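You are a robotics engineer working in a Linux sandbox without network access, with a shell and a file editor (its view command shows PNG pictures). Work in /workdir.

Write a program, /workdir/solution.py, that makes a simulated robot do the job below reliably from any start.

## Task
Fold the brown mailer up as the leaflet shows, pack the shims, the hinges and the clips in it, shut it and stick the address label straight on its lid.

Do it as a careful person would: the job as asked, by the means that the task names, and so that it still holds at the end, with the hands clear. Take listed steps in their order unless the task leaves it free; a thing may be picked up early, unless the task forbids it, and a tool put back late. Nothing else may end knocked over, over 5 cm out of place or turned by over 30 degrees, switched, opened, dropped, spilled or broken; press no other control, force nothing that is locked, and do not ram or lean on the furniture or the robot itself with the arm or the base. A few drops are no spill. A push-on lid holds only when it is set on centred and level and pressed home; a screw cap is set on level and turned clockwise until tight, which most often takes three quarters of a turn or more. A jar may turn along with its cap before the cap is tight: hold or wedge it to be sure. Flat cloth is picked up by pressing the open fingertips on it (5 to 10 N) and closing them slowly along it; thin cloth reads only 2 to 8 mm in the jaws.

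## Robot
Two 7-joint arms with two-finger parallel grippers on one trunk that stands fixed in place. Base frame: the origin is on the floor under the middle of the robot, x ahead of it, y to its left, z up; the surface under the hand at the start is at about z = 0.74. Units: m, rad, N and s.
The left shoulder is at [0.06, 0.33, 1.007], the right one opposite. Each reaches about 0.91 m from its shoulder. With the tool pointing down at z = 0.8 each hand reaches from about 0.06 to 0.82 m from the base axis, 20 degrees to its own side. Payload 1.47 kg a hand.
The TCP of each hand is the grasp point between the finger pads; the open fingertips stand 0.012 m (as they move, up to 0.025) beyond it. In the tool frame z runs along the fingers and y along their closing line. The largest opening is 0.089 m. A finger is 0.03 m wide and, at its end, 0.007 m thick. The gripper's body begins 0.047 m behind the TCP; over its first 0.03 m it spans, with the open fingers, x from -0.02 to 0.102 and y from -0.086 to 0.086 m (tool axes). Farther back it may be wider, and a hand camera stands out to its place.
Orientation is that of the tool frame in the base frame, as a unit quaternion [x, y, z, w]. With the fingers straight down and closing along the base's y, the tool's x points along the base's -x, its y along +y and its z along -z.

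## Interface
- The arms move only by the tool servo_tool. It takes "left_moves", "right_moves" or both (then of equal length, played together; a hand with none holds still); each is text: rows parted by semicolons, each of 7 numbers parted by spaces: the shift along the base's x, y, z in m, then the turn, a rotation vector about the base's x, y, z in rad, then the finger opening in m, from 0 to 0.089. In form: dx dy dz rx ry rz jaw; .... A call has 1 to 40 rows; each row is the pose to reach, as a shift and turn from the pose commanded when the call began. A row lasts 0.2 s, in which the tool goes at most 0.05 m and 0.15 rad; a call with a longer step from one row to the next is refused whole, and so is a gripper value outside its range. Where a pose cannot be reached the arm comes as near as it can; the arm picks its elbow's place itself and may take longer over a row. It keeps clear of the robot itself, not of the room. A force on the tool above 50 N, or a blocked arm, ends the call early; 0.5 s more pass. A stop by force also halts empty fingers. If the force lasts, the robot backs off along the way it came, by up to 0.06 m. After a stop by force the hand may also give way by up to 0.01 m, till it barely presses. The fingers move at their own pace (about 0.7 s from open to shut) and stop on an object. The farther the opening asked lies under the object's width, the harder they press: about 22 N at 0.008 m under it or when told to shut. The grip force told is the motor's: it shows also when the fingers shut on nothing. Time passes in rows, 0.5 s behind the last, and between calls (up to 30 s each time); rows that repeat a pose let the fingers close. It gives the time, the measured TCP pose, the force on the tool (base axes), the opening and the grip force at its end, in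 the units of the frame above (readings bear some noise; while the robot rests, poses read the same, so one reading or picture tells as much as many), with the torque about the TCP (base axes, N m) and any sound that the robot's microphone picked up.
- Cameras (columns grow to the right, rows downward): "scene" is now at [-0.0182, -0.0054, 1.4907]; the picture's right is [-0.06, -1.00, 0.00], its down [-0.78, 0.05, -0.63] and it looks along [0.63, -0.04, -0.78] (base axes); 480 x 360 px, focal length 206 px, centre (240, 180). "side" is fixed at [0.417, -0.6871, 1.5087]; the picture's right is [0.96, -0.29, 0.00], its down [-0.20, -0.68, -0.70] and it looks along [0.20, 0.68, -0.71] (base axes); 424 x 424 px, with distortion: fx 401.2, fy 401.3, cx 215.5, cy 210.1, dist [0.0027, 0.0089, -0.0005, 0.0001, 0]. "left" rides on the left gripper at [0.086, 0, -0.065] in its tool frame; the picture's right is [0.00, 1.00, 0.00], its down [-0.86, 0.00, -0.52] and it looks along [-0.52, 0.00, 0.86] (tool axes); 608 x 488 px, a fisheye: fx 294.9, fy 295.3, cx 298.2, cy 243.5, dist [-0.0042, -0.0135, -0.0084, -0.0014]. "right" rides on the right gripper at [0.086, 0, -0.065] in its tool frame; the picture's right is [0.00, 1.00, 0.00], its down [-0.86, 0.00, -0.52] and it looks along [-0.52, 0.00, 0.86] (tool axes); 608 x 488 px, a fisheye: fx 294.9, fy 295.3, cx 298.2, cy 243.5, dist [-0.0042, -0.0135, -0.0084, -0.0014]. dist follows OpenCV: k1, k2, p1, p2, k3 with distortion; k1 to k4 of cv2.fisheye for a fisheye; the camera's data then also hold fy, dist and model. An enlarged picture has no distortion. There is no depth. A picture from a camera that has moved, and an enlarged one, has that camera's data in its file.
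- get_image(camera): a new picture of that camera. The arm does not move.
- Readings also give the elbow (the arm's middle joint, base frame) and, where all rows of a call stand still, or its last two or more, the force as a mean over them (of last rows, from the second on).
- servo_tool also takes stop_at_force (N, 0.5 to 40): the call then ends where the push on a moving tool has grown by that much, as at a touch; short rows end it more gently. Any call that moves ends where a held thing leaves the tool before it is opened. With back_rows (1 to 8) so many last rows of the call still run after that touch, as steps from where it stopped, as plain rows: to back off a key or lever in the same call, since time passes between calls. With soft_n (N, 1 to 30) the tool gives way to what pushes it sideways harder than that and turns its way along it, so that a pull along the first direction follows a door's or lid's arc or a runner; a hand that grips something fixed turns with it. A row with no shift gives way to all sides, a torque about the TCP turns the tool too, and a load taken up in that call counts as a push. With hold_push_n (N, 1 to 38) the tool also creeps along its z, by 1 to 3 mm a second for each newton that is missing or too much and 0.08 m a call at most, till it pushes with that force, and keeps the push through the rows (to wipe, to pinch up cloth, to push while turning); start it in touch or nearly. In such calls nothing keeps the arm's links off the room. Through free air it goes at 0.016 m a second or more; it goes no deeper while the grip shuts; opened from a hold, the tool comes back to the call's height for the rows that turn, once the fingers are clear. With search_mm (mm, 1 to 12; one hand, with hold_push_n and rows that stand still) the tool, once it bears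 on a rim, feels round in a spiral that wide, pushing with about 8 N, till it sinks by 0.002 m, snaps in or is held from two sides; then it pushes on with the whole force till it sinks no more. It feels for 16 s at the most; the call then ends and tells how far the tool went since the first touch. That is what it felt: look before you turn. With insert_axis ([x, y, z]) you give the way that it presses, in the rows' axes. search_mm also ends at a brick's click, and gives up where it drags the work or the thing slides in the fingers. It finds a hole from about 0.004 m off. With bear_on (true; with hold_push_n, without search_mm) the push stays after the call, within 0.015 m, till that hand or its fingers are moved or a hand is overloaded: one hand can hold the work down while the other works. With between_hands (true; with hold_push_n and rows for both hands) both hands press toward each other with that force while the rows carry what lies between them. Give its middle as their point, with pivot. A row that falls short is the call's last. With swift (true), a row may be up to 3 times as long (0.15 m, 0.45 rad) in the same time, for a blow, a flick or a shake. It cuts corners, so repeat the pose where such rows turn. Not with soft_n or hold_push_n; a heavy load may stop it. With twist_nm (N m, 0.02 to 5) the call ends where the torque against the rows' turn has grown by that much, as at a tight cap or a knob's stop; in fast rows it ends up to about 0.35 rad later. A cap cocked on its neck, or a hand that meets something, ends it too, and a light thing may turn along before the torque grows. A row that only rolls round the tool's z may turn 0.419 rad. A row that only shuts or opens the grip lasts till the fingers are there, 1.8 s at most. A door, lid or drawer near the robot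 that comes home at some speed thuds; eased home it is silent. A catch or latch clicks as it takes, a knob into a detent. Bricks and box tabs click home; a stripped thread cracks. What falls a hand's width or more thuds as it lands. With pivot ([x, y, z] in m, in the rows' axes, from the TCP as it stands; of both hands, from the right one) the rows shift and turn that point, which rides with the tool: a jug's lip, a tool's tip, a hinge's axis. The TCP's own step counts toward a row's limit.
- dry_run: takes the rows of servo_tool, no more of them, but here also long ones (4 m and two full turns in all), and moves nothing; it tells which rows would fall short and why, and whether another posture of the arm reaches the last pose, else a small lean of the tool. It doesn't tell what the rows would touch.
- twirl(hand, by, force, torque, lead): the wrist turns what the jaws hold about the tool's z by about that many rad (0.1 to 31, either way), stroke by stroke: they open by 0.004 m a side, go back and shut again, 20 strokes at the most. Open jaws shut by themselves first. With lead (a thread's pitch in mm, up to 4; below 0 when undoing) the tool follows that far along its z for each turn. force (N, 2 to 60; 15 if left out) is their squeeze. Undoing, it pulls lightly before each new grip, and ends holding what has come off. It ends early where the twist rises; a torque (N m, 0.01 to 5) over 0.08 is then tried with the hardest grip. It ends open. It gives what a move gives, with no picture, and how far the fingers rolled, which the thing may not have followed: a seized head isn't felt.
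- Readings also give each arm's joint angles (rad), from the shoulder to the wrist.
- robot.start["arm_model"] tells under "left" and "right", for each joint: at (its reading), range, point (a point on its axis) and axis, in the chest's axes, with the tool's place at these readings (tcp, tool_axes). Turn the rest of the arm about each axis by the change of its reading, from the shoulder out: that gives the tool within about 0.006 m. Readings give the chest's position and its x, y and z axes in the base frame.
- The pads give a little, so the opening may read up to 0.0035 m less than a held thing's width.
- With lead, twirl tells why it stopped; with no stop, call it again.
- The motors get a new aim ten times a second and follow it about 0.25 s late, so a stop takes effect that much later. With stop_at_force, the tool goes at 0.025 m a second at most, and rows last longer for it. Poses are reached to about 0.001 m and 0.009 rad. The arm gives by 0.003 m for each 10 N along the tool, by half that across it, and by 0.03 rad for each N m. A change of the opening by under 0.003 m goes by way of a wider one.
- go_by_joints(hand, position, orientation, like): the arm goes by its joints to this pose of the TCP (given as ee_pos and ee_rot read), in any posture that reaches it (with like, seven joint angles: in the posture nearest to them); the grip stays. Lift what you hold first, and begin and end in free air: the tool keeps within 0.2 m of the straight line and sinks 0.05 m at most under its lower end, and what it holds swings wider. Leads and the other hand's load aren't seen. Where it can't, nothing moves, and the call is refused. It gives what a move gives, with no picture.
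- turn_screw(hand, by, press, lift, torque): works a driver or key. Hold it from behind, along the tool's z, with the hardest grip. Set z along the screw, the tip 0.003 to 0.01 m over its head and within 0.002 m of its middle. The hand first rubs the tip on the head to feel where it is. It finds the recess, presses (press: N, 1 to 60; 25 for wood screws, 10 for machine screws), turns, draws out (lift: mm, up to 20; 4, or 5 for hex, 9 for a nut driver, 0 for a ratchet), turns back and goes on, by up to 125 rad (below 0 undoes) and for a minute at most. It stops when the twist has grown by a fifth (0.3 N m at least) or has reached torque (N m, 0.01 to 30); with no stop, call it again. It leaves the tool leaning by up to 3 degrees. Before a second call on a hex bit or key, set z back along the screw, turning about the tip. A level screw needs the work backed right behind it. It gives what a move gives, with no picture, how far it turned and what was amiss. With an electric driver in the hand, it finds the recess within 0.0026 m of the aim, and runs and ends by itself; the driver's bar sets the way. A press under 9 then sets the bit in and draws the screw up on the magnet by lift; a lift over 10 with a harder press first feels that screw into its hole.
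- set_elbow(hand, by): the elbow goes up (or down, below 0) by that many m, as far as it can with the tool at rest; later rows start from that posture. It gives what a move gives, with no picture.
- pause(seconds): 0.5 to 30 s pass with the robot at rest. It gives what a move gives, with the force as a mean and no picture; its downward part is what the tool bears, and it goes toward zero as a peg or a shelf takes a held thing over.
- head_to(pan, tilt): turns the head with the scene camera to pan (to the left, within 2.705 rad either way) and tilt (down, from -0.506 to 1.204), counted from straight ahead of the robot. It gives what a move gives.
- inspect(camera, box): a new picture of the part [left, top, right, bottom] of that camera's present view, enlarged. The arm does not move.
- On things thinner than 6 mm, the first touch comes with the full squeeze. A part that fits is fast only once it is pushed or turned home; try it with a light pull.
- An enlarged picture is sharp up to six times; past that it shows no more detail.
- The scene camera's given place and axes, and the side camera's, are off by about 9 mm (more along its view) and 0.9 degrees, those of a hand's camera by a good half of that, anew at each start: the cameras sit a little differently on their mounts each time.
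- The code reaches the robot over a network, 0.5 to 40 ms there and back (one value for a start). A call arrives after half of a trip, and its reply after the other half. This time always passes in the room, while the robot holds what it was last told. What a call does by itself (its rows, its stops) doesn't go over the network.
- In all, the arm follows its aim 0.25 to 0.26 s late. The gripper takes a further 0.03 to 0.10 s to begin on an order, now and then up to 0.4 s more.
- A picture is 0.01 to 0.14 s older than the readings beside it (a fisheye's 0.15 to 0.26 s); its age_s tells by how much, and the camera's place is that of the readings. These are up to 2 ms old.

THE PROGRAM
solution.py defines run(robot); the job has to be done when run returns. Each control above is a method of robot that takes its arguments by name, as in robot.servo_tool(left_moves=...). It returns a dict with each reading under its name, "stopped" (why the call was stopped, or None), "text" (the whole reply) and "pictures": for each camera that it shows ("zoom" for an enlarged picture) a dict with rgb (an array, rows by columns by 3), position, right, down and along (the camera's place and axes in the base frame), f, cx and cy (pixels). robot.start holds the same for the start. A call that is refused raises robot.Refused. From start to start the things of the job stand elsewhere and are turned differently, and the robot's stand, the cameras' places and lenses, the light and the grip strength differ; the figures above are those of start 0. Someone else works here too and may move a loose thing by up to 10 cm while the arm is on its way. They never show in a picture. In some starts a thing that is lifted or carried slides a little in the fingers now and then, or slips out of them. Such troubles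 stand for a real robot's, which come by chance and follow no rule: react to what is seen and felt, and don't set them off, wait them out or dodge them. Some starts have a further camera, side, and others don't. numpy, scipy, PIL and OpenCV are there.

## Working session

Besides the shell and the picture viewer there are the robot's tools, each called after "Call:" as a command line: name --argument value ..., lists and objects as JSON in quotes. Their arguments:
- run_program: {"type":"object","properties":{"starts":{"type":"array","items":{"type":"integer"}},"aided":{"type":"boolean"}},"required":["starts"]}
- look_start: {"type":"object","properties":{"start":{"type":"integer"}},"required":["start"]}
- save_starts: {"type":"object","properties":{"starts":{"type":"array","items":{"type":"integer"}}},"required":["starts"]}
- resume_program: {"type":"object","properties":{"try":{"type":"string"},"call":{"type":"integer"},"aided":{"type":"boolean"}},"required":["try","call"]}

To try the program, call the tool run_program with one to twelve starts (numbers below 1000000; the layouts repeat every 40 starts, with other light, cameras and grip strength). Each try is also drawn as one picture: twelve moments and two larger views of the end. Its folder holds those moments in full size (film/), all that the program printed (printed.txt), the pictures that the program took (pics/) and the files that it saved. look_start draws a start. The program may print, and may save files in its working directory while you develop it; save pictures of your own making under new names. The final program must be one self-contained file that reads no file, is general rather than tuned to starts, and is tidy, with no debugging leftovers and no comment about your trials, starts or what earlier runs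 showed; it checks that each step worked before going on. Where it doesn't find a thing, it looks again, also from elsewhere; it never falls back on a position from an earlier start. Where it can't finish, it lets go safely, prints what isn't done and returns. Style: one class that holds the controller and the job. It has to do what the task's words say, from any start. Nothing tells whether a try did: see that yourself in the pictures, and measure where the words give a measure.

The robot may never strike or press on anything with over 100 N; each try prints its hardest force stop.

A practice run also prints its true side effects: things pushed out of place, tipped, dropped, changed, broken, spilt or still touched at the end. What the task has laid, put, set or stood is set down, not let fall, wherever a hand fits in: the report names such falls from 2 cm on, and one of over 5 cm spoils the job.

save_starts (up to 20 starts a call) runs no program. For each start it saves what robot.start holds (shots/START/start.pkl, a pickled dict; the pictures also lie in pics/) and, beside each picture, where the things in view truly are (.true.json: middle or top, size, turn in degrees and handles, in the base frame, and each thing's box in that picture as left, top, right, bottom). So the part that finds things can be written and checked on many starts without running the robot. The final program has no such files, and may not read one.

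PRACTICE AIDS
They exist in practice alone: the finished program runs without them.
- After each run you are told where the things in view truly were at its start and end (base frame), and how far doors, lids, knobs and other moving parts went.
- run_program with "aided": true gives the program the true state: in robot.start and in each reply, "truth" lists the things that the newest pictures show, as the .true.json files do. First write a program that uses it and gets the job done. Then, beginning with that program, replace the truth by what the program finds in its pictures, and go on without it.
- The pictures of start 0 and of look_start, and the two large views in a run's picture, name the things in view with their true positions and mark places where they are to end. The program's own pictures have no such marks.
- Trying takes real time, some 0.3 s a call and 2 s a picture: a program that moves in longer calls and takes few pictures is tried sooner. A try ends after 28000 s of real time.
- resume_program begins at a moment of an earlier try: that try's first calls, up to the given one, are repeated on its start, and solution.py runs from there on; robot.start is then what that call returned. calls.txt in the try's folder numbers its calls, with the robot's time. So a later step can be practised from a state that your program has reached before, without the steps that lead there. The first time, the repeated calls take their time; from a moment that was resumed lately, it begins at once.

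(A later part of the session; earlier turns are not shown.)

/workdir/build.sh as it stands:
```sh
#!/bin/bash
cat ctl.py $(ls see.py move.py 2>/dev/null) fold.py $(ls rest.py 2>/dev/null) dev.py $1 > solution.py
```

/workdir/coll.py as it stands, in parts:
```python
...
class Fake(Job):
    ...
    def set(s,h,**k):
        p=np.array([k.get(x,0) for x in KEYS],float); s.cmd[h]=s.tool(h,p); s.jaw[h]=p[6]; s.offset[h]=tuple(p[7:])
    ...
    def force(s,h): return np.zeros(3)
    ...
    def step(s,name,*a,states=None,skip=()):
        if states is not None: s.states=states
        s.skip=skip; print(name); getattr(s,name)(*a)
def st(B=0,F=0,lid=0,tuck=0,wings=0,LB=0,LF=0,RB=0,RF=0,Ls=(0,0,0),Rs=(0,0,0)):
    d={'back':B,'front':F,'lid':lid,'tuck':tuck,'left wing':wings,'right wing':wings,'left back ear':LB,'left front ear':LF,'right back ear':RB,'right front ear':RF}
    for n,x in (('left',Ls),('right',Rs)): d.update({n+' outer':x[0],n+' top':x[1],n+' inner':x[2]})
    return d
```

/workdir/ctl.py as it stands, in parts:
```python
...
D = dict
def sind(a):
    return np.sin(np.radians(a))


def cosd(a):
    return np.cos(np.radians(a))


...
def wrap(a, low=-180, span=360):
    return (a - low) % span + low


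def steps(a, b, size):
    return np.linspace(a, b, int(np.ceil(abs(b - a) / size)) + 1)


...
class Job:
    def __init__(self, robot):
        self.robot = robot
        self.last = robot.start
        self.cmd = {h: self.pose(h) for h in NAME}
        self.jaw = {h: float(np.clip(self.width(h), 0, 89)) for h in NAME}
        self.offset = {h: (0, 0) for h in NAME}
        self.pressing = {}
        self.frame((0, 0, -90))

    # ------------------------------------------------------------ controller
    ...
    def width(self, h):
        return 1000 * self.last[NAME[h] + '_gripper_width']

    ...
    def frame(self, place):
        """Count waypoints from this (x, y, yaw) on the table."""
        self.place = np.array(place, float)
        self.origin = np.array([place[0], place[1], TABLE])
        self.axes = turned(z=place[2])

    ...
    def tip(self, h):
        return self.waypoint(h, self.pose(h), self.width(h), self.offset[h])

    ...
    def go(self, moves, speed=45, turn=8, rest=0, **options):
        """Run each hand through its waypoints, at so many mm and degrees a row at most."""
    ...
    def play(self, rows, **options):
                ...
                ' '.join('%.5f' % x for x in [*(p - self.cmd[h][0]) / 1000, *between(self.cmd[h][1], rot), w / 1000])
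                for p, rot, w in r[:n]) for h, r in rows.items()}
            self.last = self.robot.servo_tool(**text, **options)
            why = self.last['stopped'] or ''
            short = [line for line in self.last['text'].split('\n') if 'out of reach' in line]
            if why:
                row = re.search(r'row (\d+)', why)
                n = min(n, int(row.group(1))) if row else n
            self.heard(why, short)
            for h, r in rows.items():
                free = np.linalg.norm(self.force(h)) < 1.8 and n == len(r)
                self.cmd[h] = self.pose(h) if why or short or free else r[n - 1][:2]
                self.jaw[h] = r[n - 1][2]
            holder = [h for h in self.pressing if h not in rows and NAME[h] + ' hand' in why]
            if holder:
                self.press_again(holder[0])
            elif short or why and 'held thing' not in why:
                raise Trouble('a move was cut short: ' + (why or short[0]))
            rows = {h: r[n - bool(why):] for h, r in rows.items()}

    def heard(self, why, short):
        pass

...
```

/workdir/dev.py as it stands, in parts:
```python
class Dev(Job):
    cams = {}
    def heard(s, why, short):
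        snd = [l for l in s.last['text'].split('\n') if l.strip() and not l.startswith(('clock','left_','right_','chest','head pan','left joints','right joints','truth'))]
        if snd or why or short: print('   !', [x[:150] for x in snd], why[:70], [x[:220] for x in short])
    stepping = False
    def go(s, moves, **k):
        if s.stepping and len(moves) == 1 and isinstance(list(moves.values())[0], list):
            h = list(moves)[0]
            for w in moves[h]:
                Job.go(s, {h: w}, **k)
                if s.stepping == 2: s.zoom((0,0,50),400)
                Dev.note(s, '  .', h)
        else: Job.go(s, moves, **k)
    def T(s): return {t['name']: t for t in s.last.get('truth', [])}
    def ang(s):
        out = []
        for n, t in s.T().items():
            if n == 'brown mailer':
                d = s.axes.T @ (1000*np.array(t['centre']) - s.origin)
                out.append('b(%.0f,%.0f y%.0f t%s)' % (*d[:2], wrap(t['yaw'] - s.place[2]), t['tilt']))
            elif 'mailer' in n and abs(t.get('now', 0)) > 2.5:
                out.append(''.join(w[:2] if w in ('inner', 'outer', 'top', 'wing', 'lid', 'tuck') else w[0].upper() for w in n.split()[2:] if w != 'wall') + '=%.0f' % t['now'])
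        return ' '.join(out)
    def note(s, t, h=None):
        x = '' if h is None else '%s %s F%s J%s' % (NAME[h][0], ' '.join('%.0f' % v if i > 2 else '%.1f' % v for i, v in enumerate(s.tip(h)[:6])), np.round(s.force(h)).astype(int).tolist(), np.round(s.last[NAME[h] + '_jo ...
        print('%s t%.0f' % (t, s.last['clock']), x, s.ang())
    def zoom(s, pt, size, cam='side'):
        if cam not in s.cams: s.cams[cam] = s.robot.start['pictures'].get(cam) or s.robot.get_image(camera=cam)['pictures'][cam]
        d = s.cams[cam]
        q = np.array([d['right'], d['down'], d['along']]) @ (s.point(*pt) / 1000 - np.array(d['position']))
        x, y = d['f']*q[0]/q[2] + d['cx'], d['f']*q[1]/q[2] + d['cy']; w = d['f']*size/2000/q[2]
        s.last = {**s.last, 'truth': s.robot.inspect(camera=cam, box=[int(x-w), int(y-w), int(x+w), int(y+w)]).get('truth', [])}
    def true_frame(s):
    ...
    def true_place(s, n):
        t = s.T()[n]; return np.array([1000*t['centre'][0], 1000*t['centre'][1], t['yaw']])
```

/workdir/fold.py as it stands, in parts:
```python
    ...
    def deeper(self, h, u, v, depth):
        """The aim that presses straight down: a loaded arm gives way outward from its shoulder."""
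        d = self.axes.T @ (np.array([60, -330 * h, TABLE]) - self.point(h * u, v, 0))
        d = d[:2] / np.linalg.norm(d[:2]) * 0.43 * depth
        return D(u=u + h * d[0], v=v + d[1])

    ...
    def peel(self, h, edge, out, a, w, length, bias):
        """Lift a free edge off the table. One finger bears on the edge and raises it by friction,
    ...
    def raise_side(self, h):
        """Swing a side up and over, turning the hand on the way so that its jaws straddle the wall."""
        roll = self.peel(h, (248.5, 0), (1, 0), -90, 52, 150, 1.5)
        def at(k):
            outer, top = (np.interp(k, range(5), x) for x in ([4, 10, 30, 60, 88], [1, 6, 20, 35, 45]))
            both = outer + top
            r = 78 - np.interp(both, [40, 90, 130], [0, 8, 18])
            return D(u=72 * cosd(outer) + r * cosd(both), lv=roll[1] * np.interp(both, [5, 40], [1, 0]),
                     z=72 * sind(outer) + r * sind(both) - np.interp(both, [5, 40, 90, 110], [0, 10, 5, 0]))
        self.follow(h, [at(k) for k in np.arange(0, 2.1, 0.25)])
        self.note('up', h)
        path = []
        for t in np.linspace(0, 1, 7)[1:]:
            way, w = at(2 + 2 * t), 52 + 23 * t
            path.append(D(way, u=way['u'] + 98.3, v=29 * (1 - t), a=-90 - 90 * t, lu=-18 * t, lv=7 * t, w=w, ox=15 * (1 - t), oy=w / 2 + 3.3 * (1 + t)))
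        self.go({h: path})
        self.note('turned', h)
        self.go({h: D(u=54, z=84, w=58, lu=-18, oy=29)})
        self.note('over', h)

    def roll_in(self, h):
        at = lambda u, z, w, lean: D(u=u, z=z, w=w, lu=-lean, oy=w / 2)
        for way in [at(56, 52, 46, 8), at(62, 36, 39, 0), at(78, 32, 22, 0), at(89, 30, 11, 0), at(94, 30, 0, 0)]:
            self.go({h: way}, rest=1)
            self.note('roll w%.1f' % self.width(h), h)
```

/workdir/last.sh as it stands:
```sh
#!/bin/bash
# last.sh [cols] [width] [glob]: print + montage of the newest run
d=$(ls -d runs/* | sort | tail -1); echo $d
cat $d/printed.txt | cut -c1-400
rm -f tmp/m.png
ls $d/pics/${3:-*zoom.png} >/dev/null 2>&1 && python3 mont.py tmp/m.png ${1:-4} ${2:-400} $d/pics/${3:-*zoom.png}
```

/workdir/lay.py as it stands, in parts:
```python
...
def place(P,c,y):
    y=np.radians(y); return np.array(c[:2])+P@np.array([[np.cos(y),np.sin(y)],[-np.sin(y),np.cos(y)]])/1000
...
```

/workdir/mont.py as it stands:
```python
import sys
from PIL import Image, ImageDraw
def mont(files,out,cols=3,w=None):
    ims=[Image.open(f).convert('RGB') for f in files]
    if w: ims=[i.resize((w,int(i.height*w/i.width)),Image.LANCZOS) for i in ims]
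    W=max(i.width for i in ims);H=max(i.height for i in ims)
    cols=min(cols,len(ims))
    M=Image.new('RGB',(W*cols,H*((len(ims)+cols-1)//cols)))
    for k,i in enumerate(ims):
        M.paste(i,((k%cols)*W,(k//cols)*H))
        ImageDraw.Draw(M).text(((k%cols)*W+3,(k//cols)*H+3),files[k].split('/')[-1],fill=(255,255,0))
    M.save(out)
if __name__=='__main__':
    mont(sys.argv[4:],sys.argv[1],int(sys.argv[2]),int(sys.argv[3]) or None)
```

```bash
cd /workdir
python3 - <<'E'
s=open('fold.py').read()
i=s.index('    def roll_in')
s=s[:i]+'''    def roll_in(self, h):
        """Squeeze the inner wall's foot over its slots, then bear down on the wall with the palm till the tabs click."""
        at = lambda u, z, w, lean=0: D(u=u, v=0, z=z, w=w, lu=-lean, oy=w / 2)
        self.go({h: [at(56, 52, 46, 8), at(62, 36, 39), at(63, 24, 37), at(64, 10, 36)]}, speed=25)
        self.note('low', h)
        self.go({h: [at(74, 10, 26), at(82, 11, 16), at(94.5, 13, 0)]}, speed=5, rest=2)
        self.note('squeezed w%.1f' % self.width(h), h)
        self.go({h: D(u=95, w=7.5, oy=0)}, rest=2)
        self.clicks = 0
        for depth in (8, 14, 18, 21, 24):
            self.go({h: D(self.deeper(h, 95, 0, depth), z=9 - depth)}, speed=4, rest=1)
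            self.note('palm w%.1f' % self.width(h), h)
            if self.clicks >= 2:
                break
        self.go({h: D(self.deeper(h, 95, 0, 5), z=3, w=0)})
        self.note('rolled', h)

    def unhand(self, h, z=100):
        """Open the jaws round a wall and lift them off it."""
        at = self.tip(h)
        self.go({h: [D(u=at[0], v=at[1], z=at[2] + 1), D(w=26), D(z=z)]})
'''
open('fold.py','w').write(s)
s=open('ctl.py').read()
s=s.replace("            self.heard(why, short)\n","            self.heard(why, short)\n            self.clicks += sum(line.count('click') for line in self.last['text'].split('\\n') if line.startswith('heard'))\n")
s=s.replace("        self.pressing = {}\n","        self.pressing = {}\n        self.clicks = 0\n")
open('ctl.py','w').write(s)
E
cat > e2.py <<'E'
def run(robot):
    s=Dev(robot); s.true_frame(); s.jaw[L]=0
    s.roll_in(R)
    s.unhand(L); s.true_frame(); s.note('L off')
    s.go({L:D(u=200,a=-150,lv=0)})
    s.raise_side(L)
    s.roll_in(L)
    s.unhand(R); s.go({R:D(u=250,z=150)})
    s.zoom((0,0,60),400,'scene')
E
./build.sh e2.py; grep -n "servo\|inspect" runs/047_start0/calls.txt | tail -14 | cut -c1-60; cat runs/047_start0/printed.txt | tail -12 | cut -c1-200
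```

```text
107:107 187.2 s servo_tool
108:108 187.2 s inspect
109:109 187.9 s servo_tool
110:110 187.9 s inspect
111:111 189.0 s servo_tool
112:112 189.0 s inspect
113:113 190.4 s servo_tool
114:114 190.4 s inspect
115:115 191.9 s servo_tool
116:116 191.9 s inspect
117:117 192.8 s servo_tool
118:118 192.8 s inspect
119:119 193.8 s servo_tool
120:120 193.8 s inspect
turned t176 r 59.1 -0.3 115.0 -180 -18 7 F[1, 2, 1] J[-0.2, 0.4, -2.6] b(-0,0 y0 t0) Rin=14 Rto=31 Rou=91 RFE=94 RBE=96 LBE=84
over t177 r 53.6 0.3 84.7 -180 -18 7 F[1, 1, 2] J[-0.3, 0.4, -2.5] b(-0,0 y0 t0) Rto=62 Rin=19 Rou=91 RFE=96 RBE=93 LBE=84
around t183 l 98.4 1.5 22.7 -180 0 6 F[-1, 0, -1] J[-0.7, 0.6, -2.2] b(-2,-1 y0 t0) Rto=68 Rin=15 LBE=84 LFE=85 Rou=90 RFE=94 RBE=90
pinch 3.5 t185 l 96.8 1.0 23.3 -180 0 6 F[1, 0, 0] J[-0.7, 0.6, -2.2] b(-2,-1 y0 t0) Rto=68 Rin=15 LBE=91 LFE=90 Rou=90 RFE=94 RBE=90
down t186 l 94.8 1.6 21.7 -180 0 6 F[1, -4, 15] J[-0.7, 0.6, -2.2] b(-2,-1 y0 t0) Rto=68 Rin=14 LBE=93 LFE=92 Rou=90 RFE=93 RBE=89
down t187 l 95.1 1.4 14.1 -180 0 6 F[2, -4, 10] J[-0.8, 0.6, -2.2] b(-0,-1 y0 t0) Rto=68 LBE=91 LFE=91 Rin=14 Rou=90 RFE=90 RBE=90
down t188 l 94.8 1.5 13.3 -180 0 6 F[2, -4, 15] J[-0.8, 0.6, -2.2] b(-0,-1 y0 t0) Rto=68 LBE=91 LFE=91 Rin=14 Rou=90 RFE=90 RBE=90
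roll w46.1 t189 r 54.6 0.7 52.7 -180 -8 7 F[0, 0, 1] J[-0.5, 0.5, -2.2] b(-0,-1 y0 t0) Rto=99 Rin=22 LBE=91 LFE=91 Rou=90 RFE=90 RBE=90
roll w42.5 t190 r 62.3 0.5 36.0 -180 0 7 F[-1, 0, 1] J[-0.7, 0.7, -2.0] b(-0,-1 y0 t0) Rto=99 Rin=44 Rou=90 LBE=91 LFE=91 RFE=90 RBE=90
roll w23.6 t192 r 76.2 0.9 33.4 -180 0 7 F[-2, 0, 4] J[-0.7, 0.7, -2.0] b(-0,-1 y0 t0) Rto=99 Rin=62 Rou=90 LBE=91 LFE=91 RFE=90 RBE=90
roll w22.4 t193 r 85.1 1.5 33.3 -180 -1 7 F[-3, 0, 6] J[-0.7, 0.7, -2.0] b(2,0 y0 t0) Rto=97 Rin=65 Rou=89 LBE=90 LFE=90 RFE=89 RBE=90
roll w22.1 t194 r 90.6 1.6 33.2 -180 -1 7 F[-2, -3, 10] J[-0.8, 0.7, -2.0] b(2,0 y0 t0) Rto=97 Rin=65 Rou=89 LBE=90 LFE=90 RFE=89 RBE=90
```

Call:
resume_program --try "047_start0" --call 110 --aided true

```text
start 0: the program ran to its end; ended at 230 s after 31 calls; force stops 0; side effects: parcel left side is still touched; parcel left roll is still touched; parcel left inner is still touched; picture: runs/055_start0/film.png
truly, at the start (base frame, m): brown mailer middle [0.518, -0.03, 0.741], turned -86.0 degrees; shims middle [0.638, 0.327, 0.748], turned 102.0 degrees; brown mailer inside top [0.522, -0.029, 0.743], turned -86.0 degrees; hinges middle [0.754, 0.154, 0.748], turned -61.0 degrees; clips middle [0.505, 0.257, 0.748], turned -161.0 degrees; address label middle [0.646, -0.402, 0.815], turned -117.0 degrees; brown mailer left inner wall middle [0.501, 0.182, 0.741], turned to 0.0 degrees (shut 90.0, open 0.0); brown mailer left wall top middle [0.504, 0.144, 0.741], turned to 0.0 degrees (shut 90.0, open 0.0); brown mailer left outer wall middle [0.507, 0.104, 0.741], turned to -0.0 degrees (shut 90.0, open 0.0); brown mailer left front ear middle [0.419, 0.083, 0.741], turned to -0.0 degrees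 (shut 90.0, open 0.0); brown mailer right front ear middle [0.437, -0.156, 0.741], turned to -0.0 degrees (shut 90.0, open 0.0); brown mailer left back ear middle [0.598, 0.096, 0.741], turned to 0.0 degrees (shut 90.0, open 0.0); brown mailer right outer wall middle [0.528, -0.164, 0.741], turned to -0.0 degrees (shut 90.0, open 0.0); brown mailer right wall top middle [0.531, -0.203, 0.741], turned to 0.0 degrees (shut 90.0, open 0.0); brown mailer front wall middle [0.427, -0.037, 0.741], turned to 0.0 degrees (shut 90.0, open 0.0); brown mailer right inner wall middle [0.534, -0.242, 0.741], turned to 0.0 degrees (shut 90.0, open 0.0)
truly, at the end (base frame, m): brown mailer middle [0.493, 0.028, 0.741], turned -91.0 degrees; shims middle [0.619, 0.471, 0.748], turned 180.0 degrees; brown mailer inside top [0.497, 0.028, 0.743], turned -91.0 degrees; hinges middle [0.638, 0.371, 0.748], turned 0.0 degrees; clips middle [0.47, 0.47, 0.748], turned -178.0 degrees; address label middle [0.646, -0.402, 0.815], turned -117.0 degrees; brown mailer left outer wall middle [0.495, 0.126, 0.778], turned to 90.0 degrees (shut 90.0, open 0.0); brown mailer left inner wall middle [0.495, 0.12, 0.779], turned to 99.5 degrees (shut 90.0, open 0.0); brown mailer left front ear middle [0.464, 0.124, 0.777], turned to 89.5 degrees (shut 90.0, open 0.0); brown mailer left back ear middle [0.526, 0.122, 0.776], turned to 89.5 degrees (shut 90.0, open 0.0); brown mailer left wall top middle [0.495, 0.123, 0.814], turned to 80.9 degrees (shut 90.0, open 0.0); brown mailer front wall middle [0.436, 0.029, 0.777], turned to 88.3 degrees (shut 90.0, open 0.0); brown mailer back wall middle [0.548, 0.026, 0.778], turned to 90.7 degrees (shut 90.0, open 0.0); brown mailer left lid wing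 middle [0.55, 0.14, 0.867], turned to -1.0 degrees (shut 90.0, open 0.0); brown mailer lid middle [0.546, 0.027, 0.867], turned to 0.6 degrees (shut 90.0, open 0.0); brown mailer right lid wing middle [0.544, -0.087, 0.867], turned to -1.3 degrees (shut 90.0, open 0.0)
truly, parts that move: brown mailer left inner wall turns from 90 (shut) to 0 (open) degrees: 0 at the start, 0 to 109.4 on the way, 99.5 at the end; brown mailer left wall top turns from 90 (shut) to 0 (open) degrees: 0 at the start, -0.6 to 99 on the way, 80.9 at the end; brown mailer left outer wall turns from 90 (shut) to 0 (open) degrees: -0 at the start, -0 to 90.3 on the way, 90 at the end; brown mailer left front ear turns from 90 (shut) to 0 (open) degrees: -0 at the start, -0 to 92.8 on the way, 89.5 at the end; brown mailer right front ear turns from 90 (shut) to 0 (open) degrees: -0 at the start, -0 to 96.4 on the way, 89.5 at the end; brown mailer left back ear turns from 90 (shut) to 0 (open) degrees: 0 at the start, 0 to 93 on the way, 89.5 at the end; brown mailer right outer wall turns from 90 (shut) to 0 (open) degrees: -0 at the start, -0 to 91.2 on the way, 89.6 at the end; brown mailer right wall top turns from 90 (shut) to 0 (open) degrees: 0 at the start, -0.1 to 97.6 on the way, 92.9 at the end
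0 Rin=108 RFE=90 LBE=90 LFE=90 RBE=90 Rto=71
   ! ['heard: click, click', 'stopped in row 2 (right hand): the held thing left the tool; the commanded pose is now the measured one'] stopped in row 2 (right hand): the held thing left the tool; the comma []
   ! ['stopped in row 1 (right hand): the held thing left the tool; the commanded pose is now the measured one'] stopped in row 1 (right hand): the held thing left the tool; the comma []
   ! ['stopped in row 1 (right hand): the held thing left the tool; the commanded pose is now the measured one'] stopped in row 1 (right hand): the held thing left the tool; the comma []
   ! ['stopped in row 1 (right hand): the held thing left the tool; the commanded pose is now the measured one'] stopped in row 1 (right hand): the held thing left the tool; the comma []
palm w9.1 t202 r 95.7 -0.6 5.7 -181 -0 6 F[7, 1, 37] J[-1.0, 0.8, -1.9] b(1,0 y1 t0) Rin=86 Rou=90 RFE=90 LBE=90 LFE=90 RBE=90 Rto=94
rolled t203 r 95.8 -0.6 5.7 -181 -0 6 F[4, -2, 12] J[-1.0, 0.8, -1.9] b(1,0 y1 t0) Rin=86 Rou=90 RFE=90 LBE=90 LFE=90 RBE=90 Rto=94
L off t204  b(0,0 y0 t0) Rin=86 Rou=90 RFE=90 RBE=90 Rto=94 LBE=85 LFE=86 F=88
touch t211 l 251.0 -29.4 0.4 -85 0 -0 F[3, 0, 3] J[-0.5, 0.6, -1.1] b(-1,-0 y0 t0) Rin=86 Rou=90 RFE=90 RBE=90 Rto=94 F=88 B=91
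yaw t214 l 250.3 -29.3 10.7 -91 0 -9 F[4, 1, 0] J[-0.4, 0.8, -1.2] b(0,0 y0 t0) Rin=86 Rou=90 RFE=90 RBE=90 Rto=94 F=88 B=91
up t216 l 209.5 -29.4 84.8 -91 0 0 F[2, 0, 0] J[-0.2, 0.7, -1.3] b(0,0 y0 t0) Rin=86 Rou=90 RFE=90 RBE=90 Rto=94 Lin=14 Lto=20 F=88 B=91
turned t218 l 60.8 0.2 116.3 -180 -18 7 F[2, 1, 1] J[0.3, 0.5, -3.1] b(-1,-0 y0 t1) Rin=86 Rou=90 RFE=90 RBE=90 Lin=13 Lto=32 Rto=94 Lou=90 LBE=90
over t219 l 54.0 0.4 84.7 -180 -18 7 F[2, 0, 1] J[0.1, 0.4, -2.9] b(-1,-0 y0 t0) Rin=86 Rou=90 Lto=69 RFE=90 Lin=12 RBE=90 Rto=94 Lou=90 LFE=90 LBE=90
low t221 l 64.1 0.0 9.7 -180 -0 7 F[-1, -1, 1] J[-0.7, 0.5, -2.2] b(0,0 y0 t0) Lin=58 Rin=86 Rou=90 Lou=90 RFE=90 LFE=90 RBE=90 LBE=90 Lto=99 Rto=94
squeezed w9.1 t222 l 96.5 0.4 12.3 -180 0 7 F[1, 0, 2] J[-0.8, 0.6, -2.1] b(-1,-0 y0 t1) Lou=90 Lin=109 Rin=86 Rou=90 RFE=90 LFE=90 LBE=90 RBE=90 Lto=71 Rto=94
   ! ['heard: click, click']  []
palm w9.1 t225 l 96.2 0.2 8.2 -180 1 7 F[5, 0, 16] J[-0.8, 0.6, -2.1] b(-1,-0 y0 t0) Lou=90 Lin=100 Rin=86 Rou=90 RFE=90 LFE=90 LBE=90 RBE=90 Lto=81 Rto=94
rolled t226 l 96.1 0.2 8.2 -180 0 7 F[4, 1, 14] J[-0.8, 0.6, -2.1] b(-1,-0 y0 t0) Lou=90 Lin=100 Rin=86 Rou=90 RFE=90 LFE=90 LBE=90 RBE=90 Lto=81 Rto=94
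```

```bash
cd /workdir && head -8 runs/055_start0/printed.txt | cut -c1-170; tail -32 runs/055_start0/calls.txt | tr '\n' ';' | sed 's/ servo_tool//g'; ./last.sh 1 700 >/dev/null
```

```text
low t191 r 66.3 0.0 9.4 -181 0 7 F[3, -1, 2] J[-0.8, 0.7, -2.0] b(0,0 y0 t0) Rin=64 Rou=90 LBE=91 RFE=90 LFE=91 RBE=90 Rto=98 F=88
squeezed w9.3 t192 r 96.6 0.5 11.3 -181 0 7 F[0, 1, 0] J[-0.9, 0.7, -1.9] b(2,0 y0 t0) Rou=90 Rin=111 RFE=90 LBE=90 LFE=90 RBE=90 Rto=69
palm w9.6 t195 r 96.1 0.4 9.0 -181 0 7 F[6, 1, 14] J[-0.9, 0.7, -1.9] b(1,1 y0 t0) Rou=90 Rin=110 RFE=90 LBE=90 LFE=90 RBE=90 Rto=70
palm w9.9 t196 r 95.8 0.2 8.5 -181 -0 7 F[9, 1, 27] J[-0.9, 0.7, -1.9] b(1,1 y0 t0) Rou=90 Rin=109 RFE=90 LBE=90 LFE=90 RBE=90 Rto=70
palm w9.9 t197 r 95.8 0.1 8.1 -181 -0 7 F[10, 0, 34] J[-0.9, 0.7, -1.9] b(1,1 y0 t0) Rou=90 Rin=108 RFE=90 LBE=90 LFE=90 RBE=90 Rto=71
   ! ['heard: click, click', 'stopped in row 2 (right hand): the held thing left the tool; the commanded pose is now the measured one'] stopped in row 2 (right hand): the
   ! ['stopped in row 1 (right hand): the held thing left the tool; the commanded pose is now the measured one'] stopped in row 1 (right hand): the held thing left the to
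   ! ['stopped in row 1 (right hand): the held thing left the tool; the commanded pose is now the measured one'] stopped in row 1 (right hand): the held thing left the to
110 188.4 s inspect;111 190.6 s;112 192.3 s;113 193.4 s;114 195.2 s;115 196.3 s;116 197.4 s;117 198.2 s;118 199.2 s;119 200.2 s;120 201.2 s;121 201.9 s;122 202.7 s;123 204.5 s;124 205.8 s;125 208.4 s;126 209.5 s;127 210.4 s;128 211.1 s;129 213.5 s;130 215.6 s;131 218.5 s;132 219.2 s;133 220.8 s;134 222.4 s;135 223.5 s;136 225.0 s;137 226.4 s;138 228.3 s;139 230.4 s;140 230.4 s get_image;141 230.4 s inspect;
```

View /workdir/tmp/m.png

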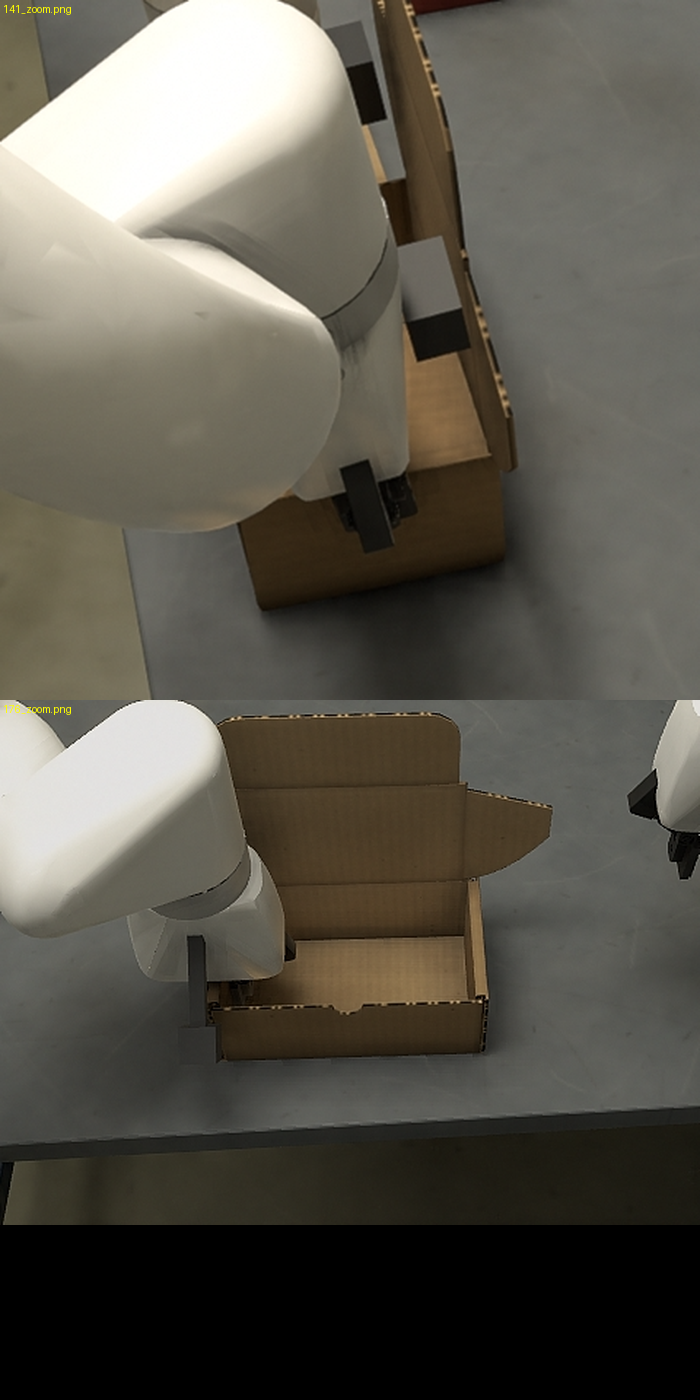

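```bash
cd /workdir && python3 - <<'E'
s=open('fold.py').read()
i=s.index("        self.go({h: D(u=95, w=7.5, oy=0)}, rest=2)"); j=s.index("    def unhand")
s=s[:i]+'''        self.go({h: D(w=7.5, oy=0)}, rest=2)
        u, self.clicks = self.tip(h)[0] + 1, 0
        for depth in (7, 12, 16, 19, 22):
            home = self.clicks >= 2
            self.go({h: D(self.deeper(h, u + 0.2 * depth, 0, depth), z=9 - depth)}, speed=4, rest=1)
            self.note('palm w%.1f' % self.width(h), h)
            u += np.clip(0.4 * self.force(h)[0], -2, 2)
            if home or self.clicks >= 2 and depth > 12:
                break
        at = self.tip(h)
        self.go({h: D(self.deeper(h, at[0], at[1], 4), z=at[2] - 4, w=0)})
        self.note('rolled', h)

'''+s[j:]
s=s.replace("self.peel(h, (248.5, 0)","self.peel(h, (250.5, 0)")
open('fold.py','w').write(s)
s=open('card.py').read()
s=s.replace("245.5","247.8")
open('card.py','w').write(s)
E
cat > rest.py <<'E'
    # ------------------------------------------------------------ the lid

    def fold_wing(self, h, most=145):
        """Plough the wing round with the front finger, then squeeze it toward the lid."""
        at = lambda u, v, w=55: D(u=u, v=v, w=w, oy=w / 2)
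        arc = lambda t: at(88 + 42 * cosd(t), 63 - 42 * sind(t))
        gap = 30 / np.tan(np.radians(most - 90)) + 1.5 / cosd(180 - most)
        self.go({h: [D(u=230, v=0, z=150), D(at(210, 82), z=137, a=-90, lu=-72, lv=0, ox=0), at(128, 82)]})
        self.note('behind', h)
        self.go({h: [arc(t) for t in steps(0, 75, 15)] + [at(80, 19), at(57, 19)]}, speed=20)
        self.note('ploughed', h)
        self.go({h: [at(57, 19, 39), at(57, 54.5 - gap, gap + 3)]}, speed=8, rest=1)
        self.note('squeezed', h)
        self.go({h: [at(57, 19, 45), at(80, 19), at(104, 20)]}, speed=12)
        self.go({h: at(200, 10)})
        self.note('wing')

    def hold_side(self, h):
        """Pinch the top of a side wall, in front of the folded wing."""
        self.go({h: [D(u=200, v=-60, z=140, a=-180, lu=0, lv=25, w=34, ox=0, oy=0), D(u=95, v=-43, z=103), D(v=-22, z=58)]})
        self.go({h: D(w=0)}, rest=1)
        self.note('holding w%.1f' % self.width(h), h)

    def crease_tuck(self, h):
        """Pinch the tuck flap and swing the lid back under it: the flap takes a set and the lid stays out of the way."""
        def at(lid, tuck, along=34):
            return D(v=54.5 - 107.5 * sind(lid) - along * sind(lid + tuck), lv=lid + tuck,
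                     z=73.7 + 107.5 * cosd(lid) + along * cosd(lid + tuck))
        self.go({h: [D(u=200, z=280, a=-90, lu=0, lv=0, w=60, ox=0, oy=0), D(at(0, 0, 95), u=25), at(0, 0)]})
        self.go({h: D(w=0)}, rest=1)
        self.note('tuck w%.1f' % self.width(h), h)
        self.go({h: [at(-85 * t, 120 * t) for t in np.linspace(0, 1, 13)[1:]]}, speed=20, turn=5)
        self.note('bent', h)
        self.go({h: [at(-85 + 35 * t, 120 - 50 * t) for t in np.linspace(0, 1, 7)[1:]]}, speed=20, turn=5)
        self.note('eased', h)
        self.go({h: [D(w=40), at(-50, 70, 100)]})
        self.note('tuck rest')

E
cat > tmp/c2.py <<'E'
exec(open('coll.py').read())
s=Fake(); s.set(L,u=95,z=6,a=-180,lv=7,w=9); s.set(R,u=95,z=100,a=-180,lv=7,w=26)
E=dict(LB=90,LF=90,RB=90,RF=90,B=91,F=89,Rs=(90,90,90),Ls=(90,90,90))
s.step('fold_wing',R,states=[st(**E)],skip=['!right wing'])
s.step('hold_side',R,states=[st(**E,wings=w) for w in (75,90)],skip=['outer','inner','top','ear'])
s.step('unhand',L,states=[st(**E)],skip=['outer','inner','top','ear'])
s.step('fold_wing',L,states=[st(**E)],skip=['!left wing'])
s.step('crease_tuck',L,states=[st(**E,wings=85)],skip=['!tuck','!lid'])
E
python3 tmp/c2.py
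```

```text
fold_wing
   r link+ lid #0:5 [57, 32, 137, -90, -72, 0] .. [57, 32, 137]
   r link+ lid #0:5 [57, 35, 137, -90, -72, 0] .. [57, 35, 137]
hold_side
unhand
   l finger+ base #0:5 [95, 0, 7, -180, 0, 7] .. [95, 0, 7]
   l finger- base #0:5 [95, 0, 7, -180, 0, 7] .. [95, 0, 7]
   l body left front ear #0:4 [95, 0, 7, -180, 0, 7] .. [95, 0, 7]
   l body left outer #0:1 [95, 0, 7, -180, 0, 7] .. [95, 0, 7]
   l body left top #0:0 [95, 0, 7, -180, 0, 7] .. [95, 0, 7]
   l body left inner #0:1 [95, 0, 7, -180, 0, 7] .. [95, 0, 7]
fold_wing
   l link- lid #0:5 [57, 32, 137, -90, -72, 0] .. [57, 32, 137]
   l link- lid #0:5 [57, 35, 137, -90, -72, 0] .. [57, 35, 137]
crease_tuck
```

```bash
cd /workdir && cat > e2.py <<'E'
def run(robot):
    s=Dev(robot); s.true_frame(); s.jaw[R]=0; s.jaw[L]=58; s.offset[L]=(0,29)
    s.only='wi','lid','tu'
    s.roll_in(L)
    s.unhand(R); s.true_frame()
    s.fold_wing(R)
    s.zoom((0,0,100),400,'scene')
    s.hold_side(R)
    s.unhand(L); s.true_frame()
    s.fold_wing(L)
    s.zoom((0,0,100),400,'scene')
    s.crease_tuck(L)
    s.go({L:D(u=200,v=0,z=250,lv=0)})
    s.zoom((0,0,100),400,'scene'); s.zoom((0,30,100),400)
E
python3 - <<'E'
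s=open('dev.py').read()
s=s.replace("elif 'mailer' in n and abs(t.get('now', 0)) > 2.5:","elif 'mailer' in n and abs(t.get('now', 0)) > 2.5 and not (s.only and abs(t['now'] - 90) < 6 and 'lid' not in n and 'tuck' not in n):").replace("    stepping = False\n","    stepping = False\n    only = ()\n")
s=s.replace("""if l.strip() and not l.startswith(('clock',""","""if l.strip() and not l.startswith(('stopped', 'clock',""")
open('dev.py','w').write(s)
E
./build.sh e2.py
```

```text
(no output)
```

Call:
resume_program --try "055_start0" --call 132 --aided true

```text
start 0: the program ran to its end; ended at 274 s after 32 calls; force stops 0; side effects: parcel right side is still touched; parcel right inner is still touched; picture: runs/056_start0/film.png
truly, at the start (base frame, m): brown mailer middle [0.518, -0.03, 0.741], turned -86.0 degrees; shims middle [0.638, 0.327, 0.748], turned 102.0 degrees; brown mailer inside top [0.522, -0.029, 0.743], turned -86.0 degrees; hinges middle [0.754, 0.154, 0.748], turned -61.0 degrees; clips middle [0.505, 0.257, 0.748], turned -161.0 degrees; address label middle [0.646, -0.402, 0.815], turned -117.0 degrees; brown mailer left inner wall middle [0.501, 0.182, 0.741], turned to 0.0 degrees (shut 90.0, open 0.0); brown mailer left wall top middle [0.504, 0.144, 0.741], turned to 0.0 degrees (shut 90.0, open 0.0); brown mailer left outer wall middle [0.507, 0.104, 0.741], turned to -0.0 degrees (shut 90.0, open 0.0); brown mailer left front ear middle [0.419, 0.083, 0.741], turned to -0.0 degrees (shut 90.0, open 0.0); brown mailer right front ear middle [0.437, -0.156, 0.741], turned to -0.0 degrees (shut 90.0, open 0.0); brown mailer left back ear middle [0.598, 0.096, 0.741], turned to 0.0 degrees (shut 90.0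, open 0.0); brown mailer right outer wall middle [0.528, -0.164, 0.741], turned to -0.0 degrees (shut 90.0, open 0.0); brown mailer right wall top middle [0.531, -0.203, 0.741], turned to 0.0 degrees (shut 90.0, open 0.0); brown mailer front wall middle [0.427, -0.037, 0.741], turned to 0.0 degrees (shut 90.0, open 0.0); brown mailer right inner wall middle [0.534, -0.242, 0.741], turned to 0.0 degrees (shut 90.0, open 0.0)
truly, at the end (base frame, m): brown mailer middle [0.491, 0.028, 0.742], turned -91.0 degrees; shims middle [0.619, 0.471, 0.748], turned 180.0 degrees; brown mailer inside top [0.495, 0.028, 0.743], turned -91.0 degrees; hinges middle [0.638, 0.371, 0.748], turned 0.0 degrees; clips middle [0.47, 0.47, 0.748], turned -178.0 degrees; address label middle [0.646, -0.402, 0.815], turned -117.0 degrees; brown mailer right wall top middle [0.489, -0.067, 0.813], turned to 92.4 degrees (shut 90.0, open 0.0); brown mailer right front ear middle [0.458, -0.066, 0.777], turned to 89.5 degrees (shut 90.0, open 0.0); brown mailer right inner wall middle [0.489, -0.064, 0.778], turned to 88.0 degrees (shut 90.0, open 0.0); brown mailer right outer wall middle [0.489, -0.07, 0.778], turned to 89.7 degrees (shut 90.0, open 0.0); brown mailer right back ear middle [0.522, -0.067, 0.778], turned to 89.5 degrees (shut 90.0, open 0.0); brown mailer front wall middle [0.435, 0.029, 0.777], turned to 88.3 degrees (shut 90.0, open 0.0); brown mailer right lid wing middle [0.565, -0.066, 0.871], turned to 76.4 degrees (shut 90.0, open 0.0); brown mailer back wall middle [0.549, 0.027, 0.778], turned to 86.7 degrees (shut 90.0, open 0.0); brown mailer lid middle [0.587, 0.026, 0.854], turned to -38.1 degrees (shut 90.0, open 0.0); brown mailer left wall top middle [0.493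, 0.124, 0.814], turned to 82.4 degrees (shut 90.0, open 0.0)
truly, parts that move: brown mailer left inner wall turns from 90 (shut) to 0 (open) degrees: 0 at the start, 0 to 109 on the way, 97 at the end; brown mailer left wall top turns from 90 (shut) to 0 (open) degrees: 0 at the start, -0.2 to 98.8 on the way, 82.4 at the end; brown mailer left outer wall turns from 90 (shut) to 0 (open) degrees: -0 at the start, -0 to 90.3 on the way, 89.6 at the end; brown mailer left front ear turns from 90 (shut) to 0 (open) degrees: -0 at the start, -0 to 90.8 on the way, 89.5 at the end; brown mailer right front ear turns from 90 (shut) to 0 (open) degrees: -0 at the start, -0 to 90 on the way, 89.5 at the end; brown mailer left back ear turns from 90 (shut) to 0 (open) degrees: 0 at the start, 0 to 90.8 on the way, 89.5 at the end; brown mailer right outer wall turns from 90 (shut) to 0 (open) degrees: -0 at the start, -0 to 90.3 on the way, 89.7 at the end; brown mailer right wall top turns from 90 (shut) to 0 (open) degrees: 0 at the start, 0 to 97.6 on the way, 92.4 at the end
low t221 l 64.0 0.1 9.6 -180 0 7 F[-1, 0, 1] J[-0.7, 0.6, -2.1] b(1,0 y0 t0) Lin=59 Lto=99
squeezed w9.4 t222 l 95.8 0.2 11.8 -180 0 7 F[1, 1, 1] J[-0.8, 0.6, -2.1] b(-1,-0 y0 t0) Lin=109 Lto=71
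   ! ['heard: click, click']  []
palm w9.8 t225 l 95.7 -0.0 8.5 -180 0 7 F[1, 1, 11] J[-0.8, 0.6, -2.1] b(0,0 y0 t0) Lin=100 Lto=81
palm w9.8 t226 l 95.5 0.0 7.6 -180 0 7 F[-2, 3, 19] J[-0.8, 0.6, -2.1] b(0,0 y0 t0) Lin=99 Lto=82
rolled t227 l 95.3 -0.0 7.9 -180 0 7 F[3, 2, 10] J[-0.8, 0.6, -2.1] b(0,0 y0 t0) Lin=98 Lto=82
behind t234 r 127.6 83.1 135.4 -90 -72 -0 F[0, 1, 0] J[0.1, 0.6, -1.7] b(1,0 y0 t0) Lin=98 Lto=82
ploughed t237 r 56.1 17.6 136.7 -90 -72 -0 F[2, 0, 0] J[0.1, 0.3, -1.7] b(1,0 y0 t0) Lin=98 Lto=82 Rliwi=140
squeezed t239 r 57.3 31.2 136.6 -90 -72 -0 F[1, -1, 2] J[0.1, 0.3, -1.7] b(1,1 y0 t0) Lin=98 Rliwi=143 Lto=82 li=-6
wing t242  b(1,0 y0 t0) Lin=98 Lto=82 Rliwi=77
holding w9.4 t248 r 96.5 -20.2 57.6 -180 0 25 F[1, 0, 0] J[-0.7, 0.2, -1.9] b(2,0 y0 t0) Lin=98 Lto=82
behind t254 l 129.1 81.8 135.7 -90 -72 0 F[1, 0, 1] J[1.0, 1.2, -2.4] b(0,0 y0 t0) Rliwi=77 Lto=82
ploughed t257 l 56.0 18.5 135.6 -90 -72 0 F[2, 0, 1] J[1.2, 1.1, -2.5] b(-0,1 y-1 t1) Lliwi=138 Lto=82 Rliwi=76 Lin=97
squeezed t259 l 55.8 30.6 136.1 -90 -72 -0 F[0, -1, 0] J[1.2, 1.0, -2.5] b(-0,1 y-1 t0) Lliwi=139 Lto=82 Rliwi=76 li=-5 Lin=97
wing t262  b(-0,1 y0 t0) Rliwi=76 Lliwi=75
tuck w3.2 t266 l 25.7 55.0 214.2 -90 -0 0 F[0, 0, 1] J[-0.5, 1.3, -0.8] b(0,0 y0 t0) Rliwi=76 li=3 Lliwi=75
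bent t269 l 27.6 146.3 114.7 -90 0 36 F[0, 7, 3] J[-1.4, 0.7, -0.1] b(-1,-3 y1 t0) tuF=118 li=-76 Lliwi=75 Rliwi=76
eased t271 l 26.2 126.7 176.4 -90 -0 20 F[3, 2, 4] J[-0.9, 1.0, -0.5] b(0,-2 y0 t0) tuF=69 li=-45 Lliwi=75 Rliwi=76
tuck rest t272  b(0,0 y0 t0) tuF=59 Rliwi=76 Lliwi=75
```

```bash
cd /workdir && d=runs/056_start0; python3 mont.py tmp/m.png 2 600 $(ls $d/pics/*zoom.png | tail -4); tail -34 $d/calls.txt | tr '\n' ';' | sed 's/ servo_tool//g'
```

```text
131 218.5 s;132 219.2 s;133 220.8 s;134 222.5 s;135 223.6 s;136 224.9 s;137 226.0 s;138 227.2 s;139 229.7 s;140 234.4 s;141 237.0 s;142 238.7 s;143 240.6 s;144 241.8 s;145 241.8 s get_image;146 241.8 s inspect;147 246.7 s;148 248.1 s;149 249.8 s;150 254.5 s;151 256.9 s;152 258.6 s;153 260.5 s;154 261.6 s;155 261.6 s inspect;156 265.4 s;157 266.3 s;158 269.2 s;159 271.0 s;160 272.5 s;161 274.2 s;162 274.2 s inspect;163 274.2 s get_image;164 274.2 s inspect;
```

View /workdir/tmp/m.png

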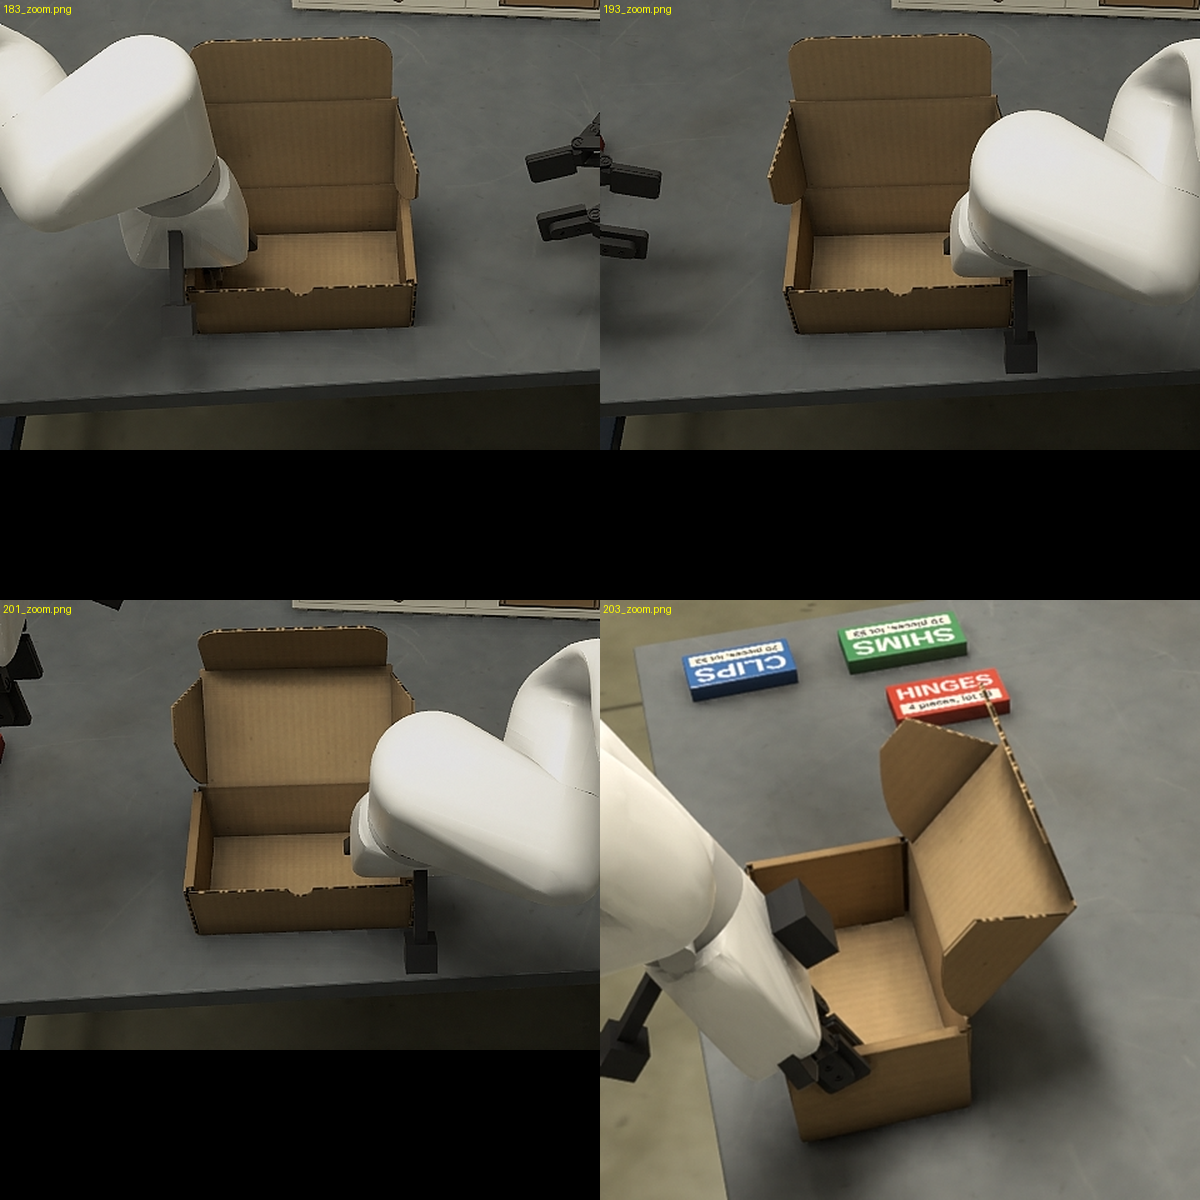

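```bash
cd /workdir
python3 - <<'E'
s=open('fold.py').read()
s=s.replace('''            home = self.clicks >= 2
''','').replace("if home or self.clicks >= 2 and depth > 12:","if self.clicks >= 2 and self.force(h)[2] > 30:")
s=s.replace('''        self.go({h: [D(u=at[0], v=at[1], z=at[2] + 1), D(w=26), D(z=z)]})''','''        self.go({h: [D(u=at[0], v=at[1], z=at[2] + 1), D(w=26), D(z=z, dv=(at[2] - z) * np.tan(np.radians(at[5])))]})''')
open('fold.py','w').write(s)
s=open('rest.py').read()
i=s.index("    def fold_wing"); j=s.index("    def hold_side")
s=s[:i]+'''    def fold_wing(self, h, most=145):
        """Plough the wing round its crease with the shut fingers, well past square."""
        def arc(t):
            r = np.interp(t, [60, 140], [40, 46])
            return D(u=87 + r * cosd(t) + 4 * sind(t), v=54.5 - r * sind(t) + np.interp(t, [70, 110], [8, -7]))
        self.go({h: [D(u=230, v=0, z=150), D(u=200, v=76, z=137, a=-90, lu=-72, lv=0, w=0, ox=0, oy=0), D(u=128)]})
        self.note('behind', h)
        self.go({h: [arc(t) for t in steps(0, most, 15)]}, speed=20)
        self.note('ploughed', h)
        self.go({h: [arc(t) for t in steps(most - 10, 70, 15)]}, speed=12)
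        self.go({h: D(u=200, v=10)})
        self.note('wing')

'''+s[j:]+'''    def shut(self, h):
        """Push the lid forward with one finger, bend the tuck flap in with the other, and press the lid home."""
        def on(lid, tuck, along):
            turn = lid + tuck * (along > 0)
            return np.array([55.5 - 107.5 * sind(lid) - along * sind(turn) + 1.5 * cosd(turn),
                             73.7 + 107.5 * cosd(lid) + along * cosd(turn) + 1.5 * sind(turn)])
        def push(lid, behind, lean):
            v, z = on(lid, 0, -behind)
            return D(v=v, z=z, lv=lean, w=89, oy=44.5)
        def both(lid, tuck, behind, ahead):
            span = on(lid, 0, -behind) - on(lid, tuck, ahead)
            w = np.linalg.norm(span)
            return D(push(lid, behind, np.degrees(np.arctan2(span[1], span[0]))), w=w, oy=w / 2)
        self.go({h: [D(u=200, v=0, z=260, a=-90, lu=0, lv=0, w=80, ox=0, oy=40), D(u=0, v=152), D(z=166)]})
        self.note('behind', h)
        self.go({h: [D(v=70, z=164), push(10, 22, -5)] + [push(t, 22, -t / 2) for t in (20, 30, 40)]}, speed=12)
        self.note('wings in', h)
        self.go({h: [both(42, 40, 22, 48), both(44, 60, 25, 46), both(45, 80, 28, 45), both(46, 100, 32, 42), both(47, 116, 36, 40)]}, speed=8, turn=5)
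        self.note('gable', h)
        self.go({h: [both(t, 116, 36, 40) for t in (52, 57, 62)]}, speed=8, turn=5)
        self.note('tuck in', h)
        self.go({h: [push(63, 36, 20), push(70, 33, 0), push(80, 28, -5), push(89, 25, -8)]}, speed=10)
        self.note('down', h)
        self.go({h: D(dz=-8)}, speed=3)
        self.note('pressed', h)
        self.go({h: D(dz=10)}, speed=3)
        self.go({h: D(dz=80)})
        self.note('shut')

    # ------------------------------------------------------------ the packets

    def pick(self, h, place):
        self.frame((*place[:2], wrap(place[2], -90, 180)))
        self.go({h: [D(z=max(self.tip(h)[2], 70)), D(u=0, v=0, a=-90, lu=0, lv=0, w=80, ox=0, oy=0), D(z=20), D(z=5)]})
        self.go({h: D(w=30)}, rest=1)
        self.note('picked w%.1f' % self.width(h), h)
        self.go({h: D(z=25)})

    def stow(self, h, box, level):
        """Lay the held packet in the box: the first one crosswise, the others along the box on top of it."""
        self.frame(box)
        w = self.width(h)
        self.go({h: [D(u=230, v=-35, a=-90 if level else -180), D(z=115), D(u=0), D(v=0 if level else 3), D(z=16 * level + 22)]})
        self.note('above', h)
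        self.go({h: D(z=16 * level + 8)}, speed=4)
        self.note('set', h)
        self.go({h: [D(w=w + 5), D(z=115), D(v=-35), D(u=230)]})
        self.note('packed', h)

'''
open('rest.py','w').write(s)
E
cat > e2.py <<'E'
def run(robot):
    s=Dev(robot); s.true_frame(); s.jaw[R]=0
    s.only='wi','lid','tu'
    s.unhand(R,120); s.go({R:D(u=300,v=-30,z=200,a=-90,lv=0)})
    for level,n in enumerate(('clips','hinges','shims')):
        s.true_frame(); box=s.place
        s.pick(L,s.true_place(n))
        s.stow(L,box,level)
        print(n, s.T()[n]['centre'], s.T()[n]['yaw'])
    s.go({L:D(u=300,z=200)})
    s.zoom((0,0,60),330,'scene')
    s.true_frame()
    s.shut(R)
    s.go({R:D(u=250)})
    s.zoom((0,0,60),330,'scene'); s.last=robot.pause(seconds=3); s.note('end')
E
./build.sh e2.py
```

```text
(no output)
```

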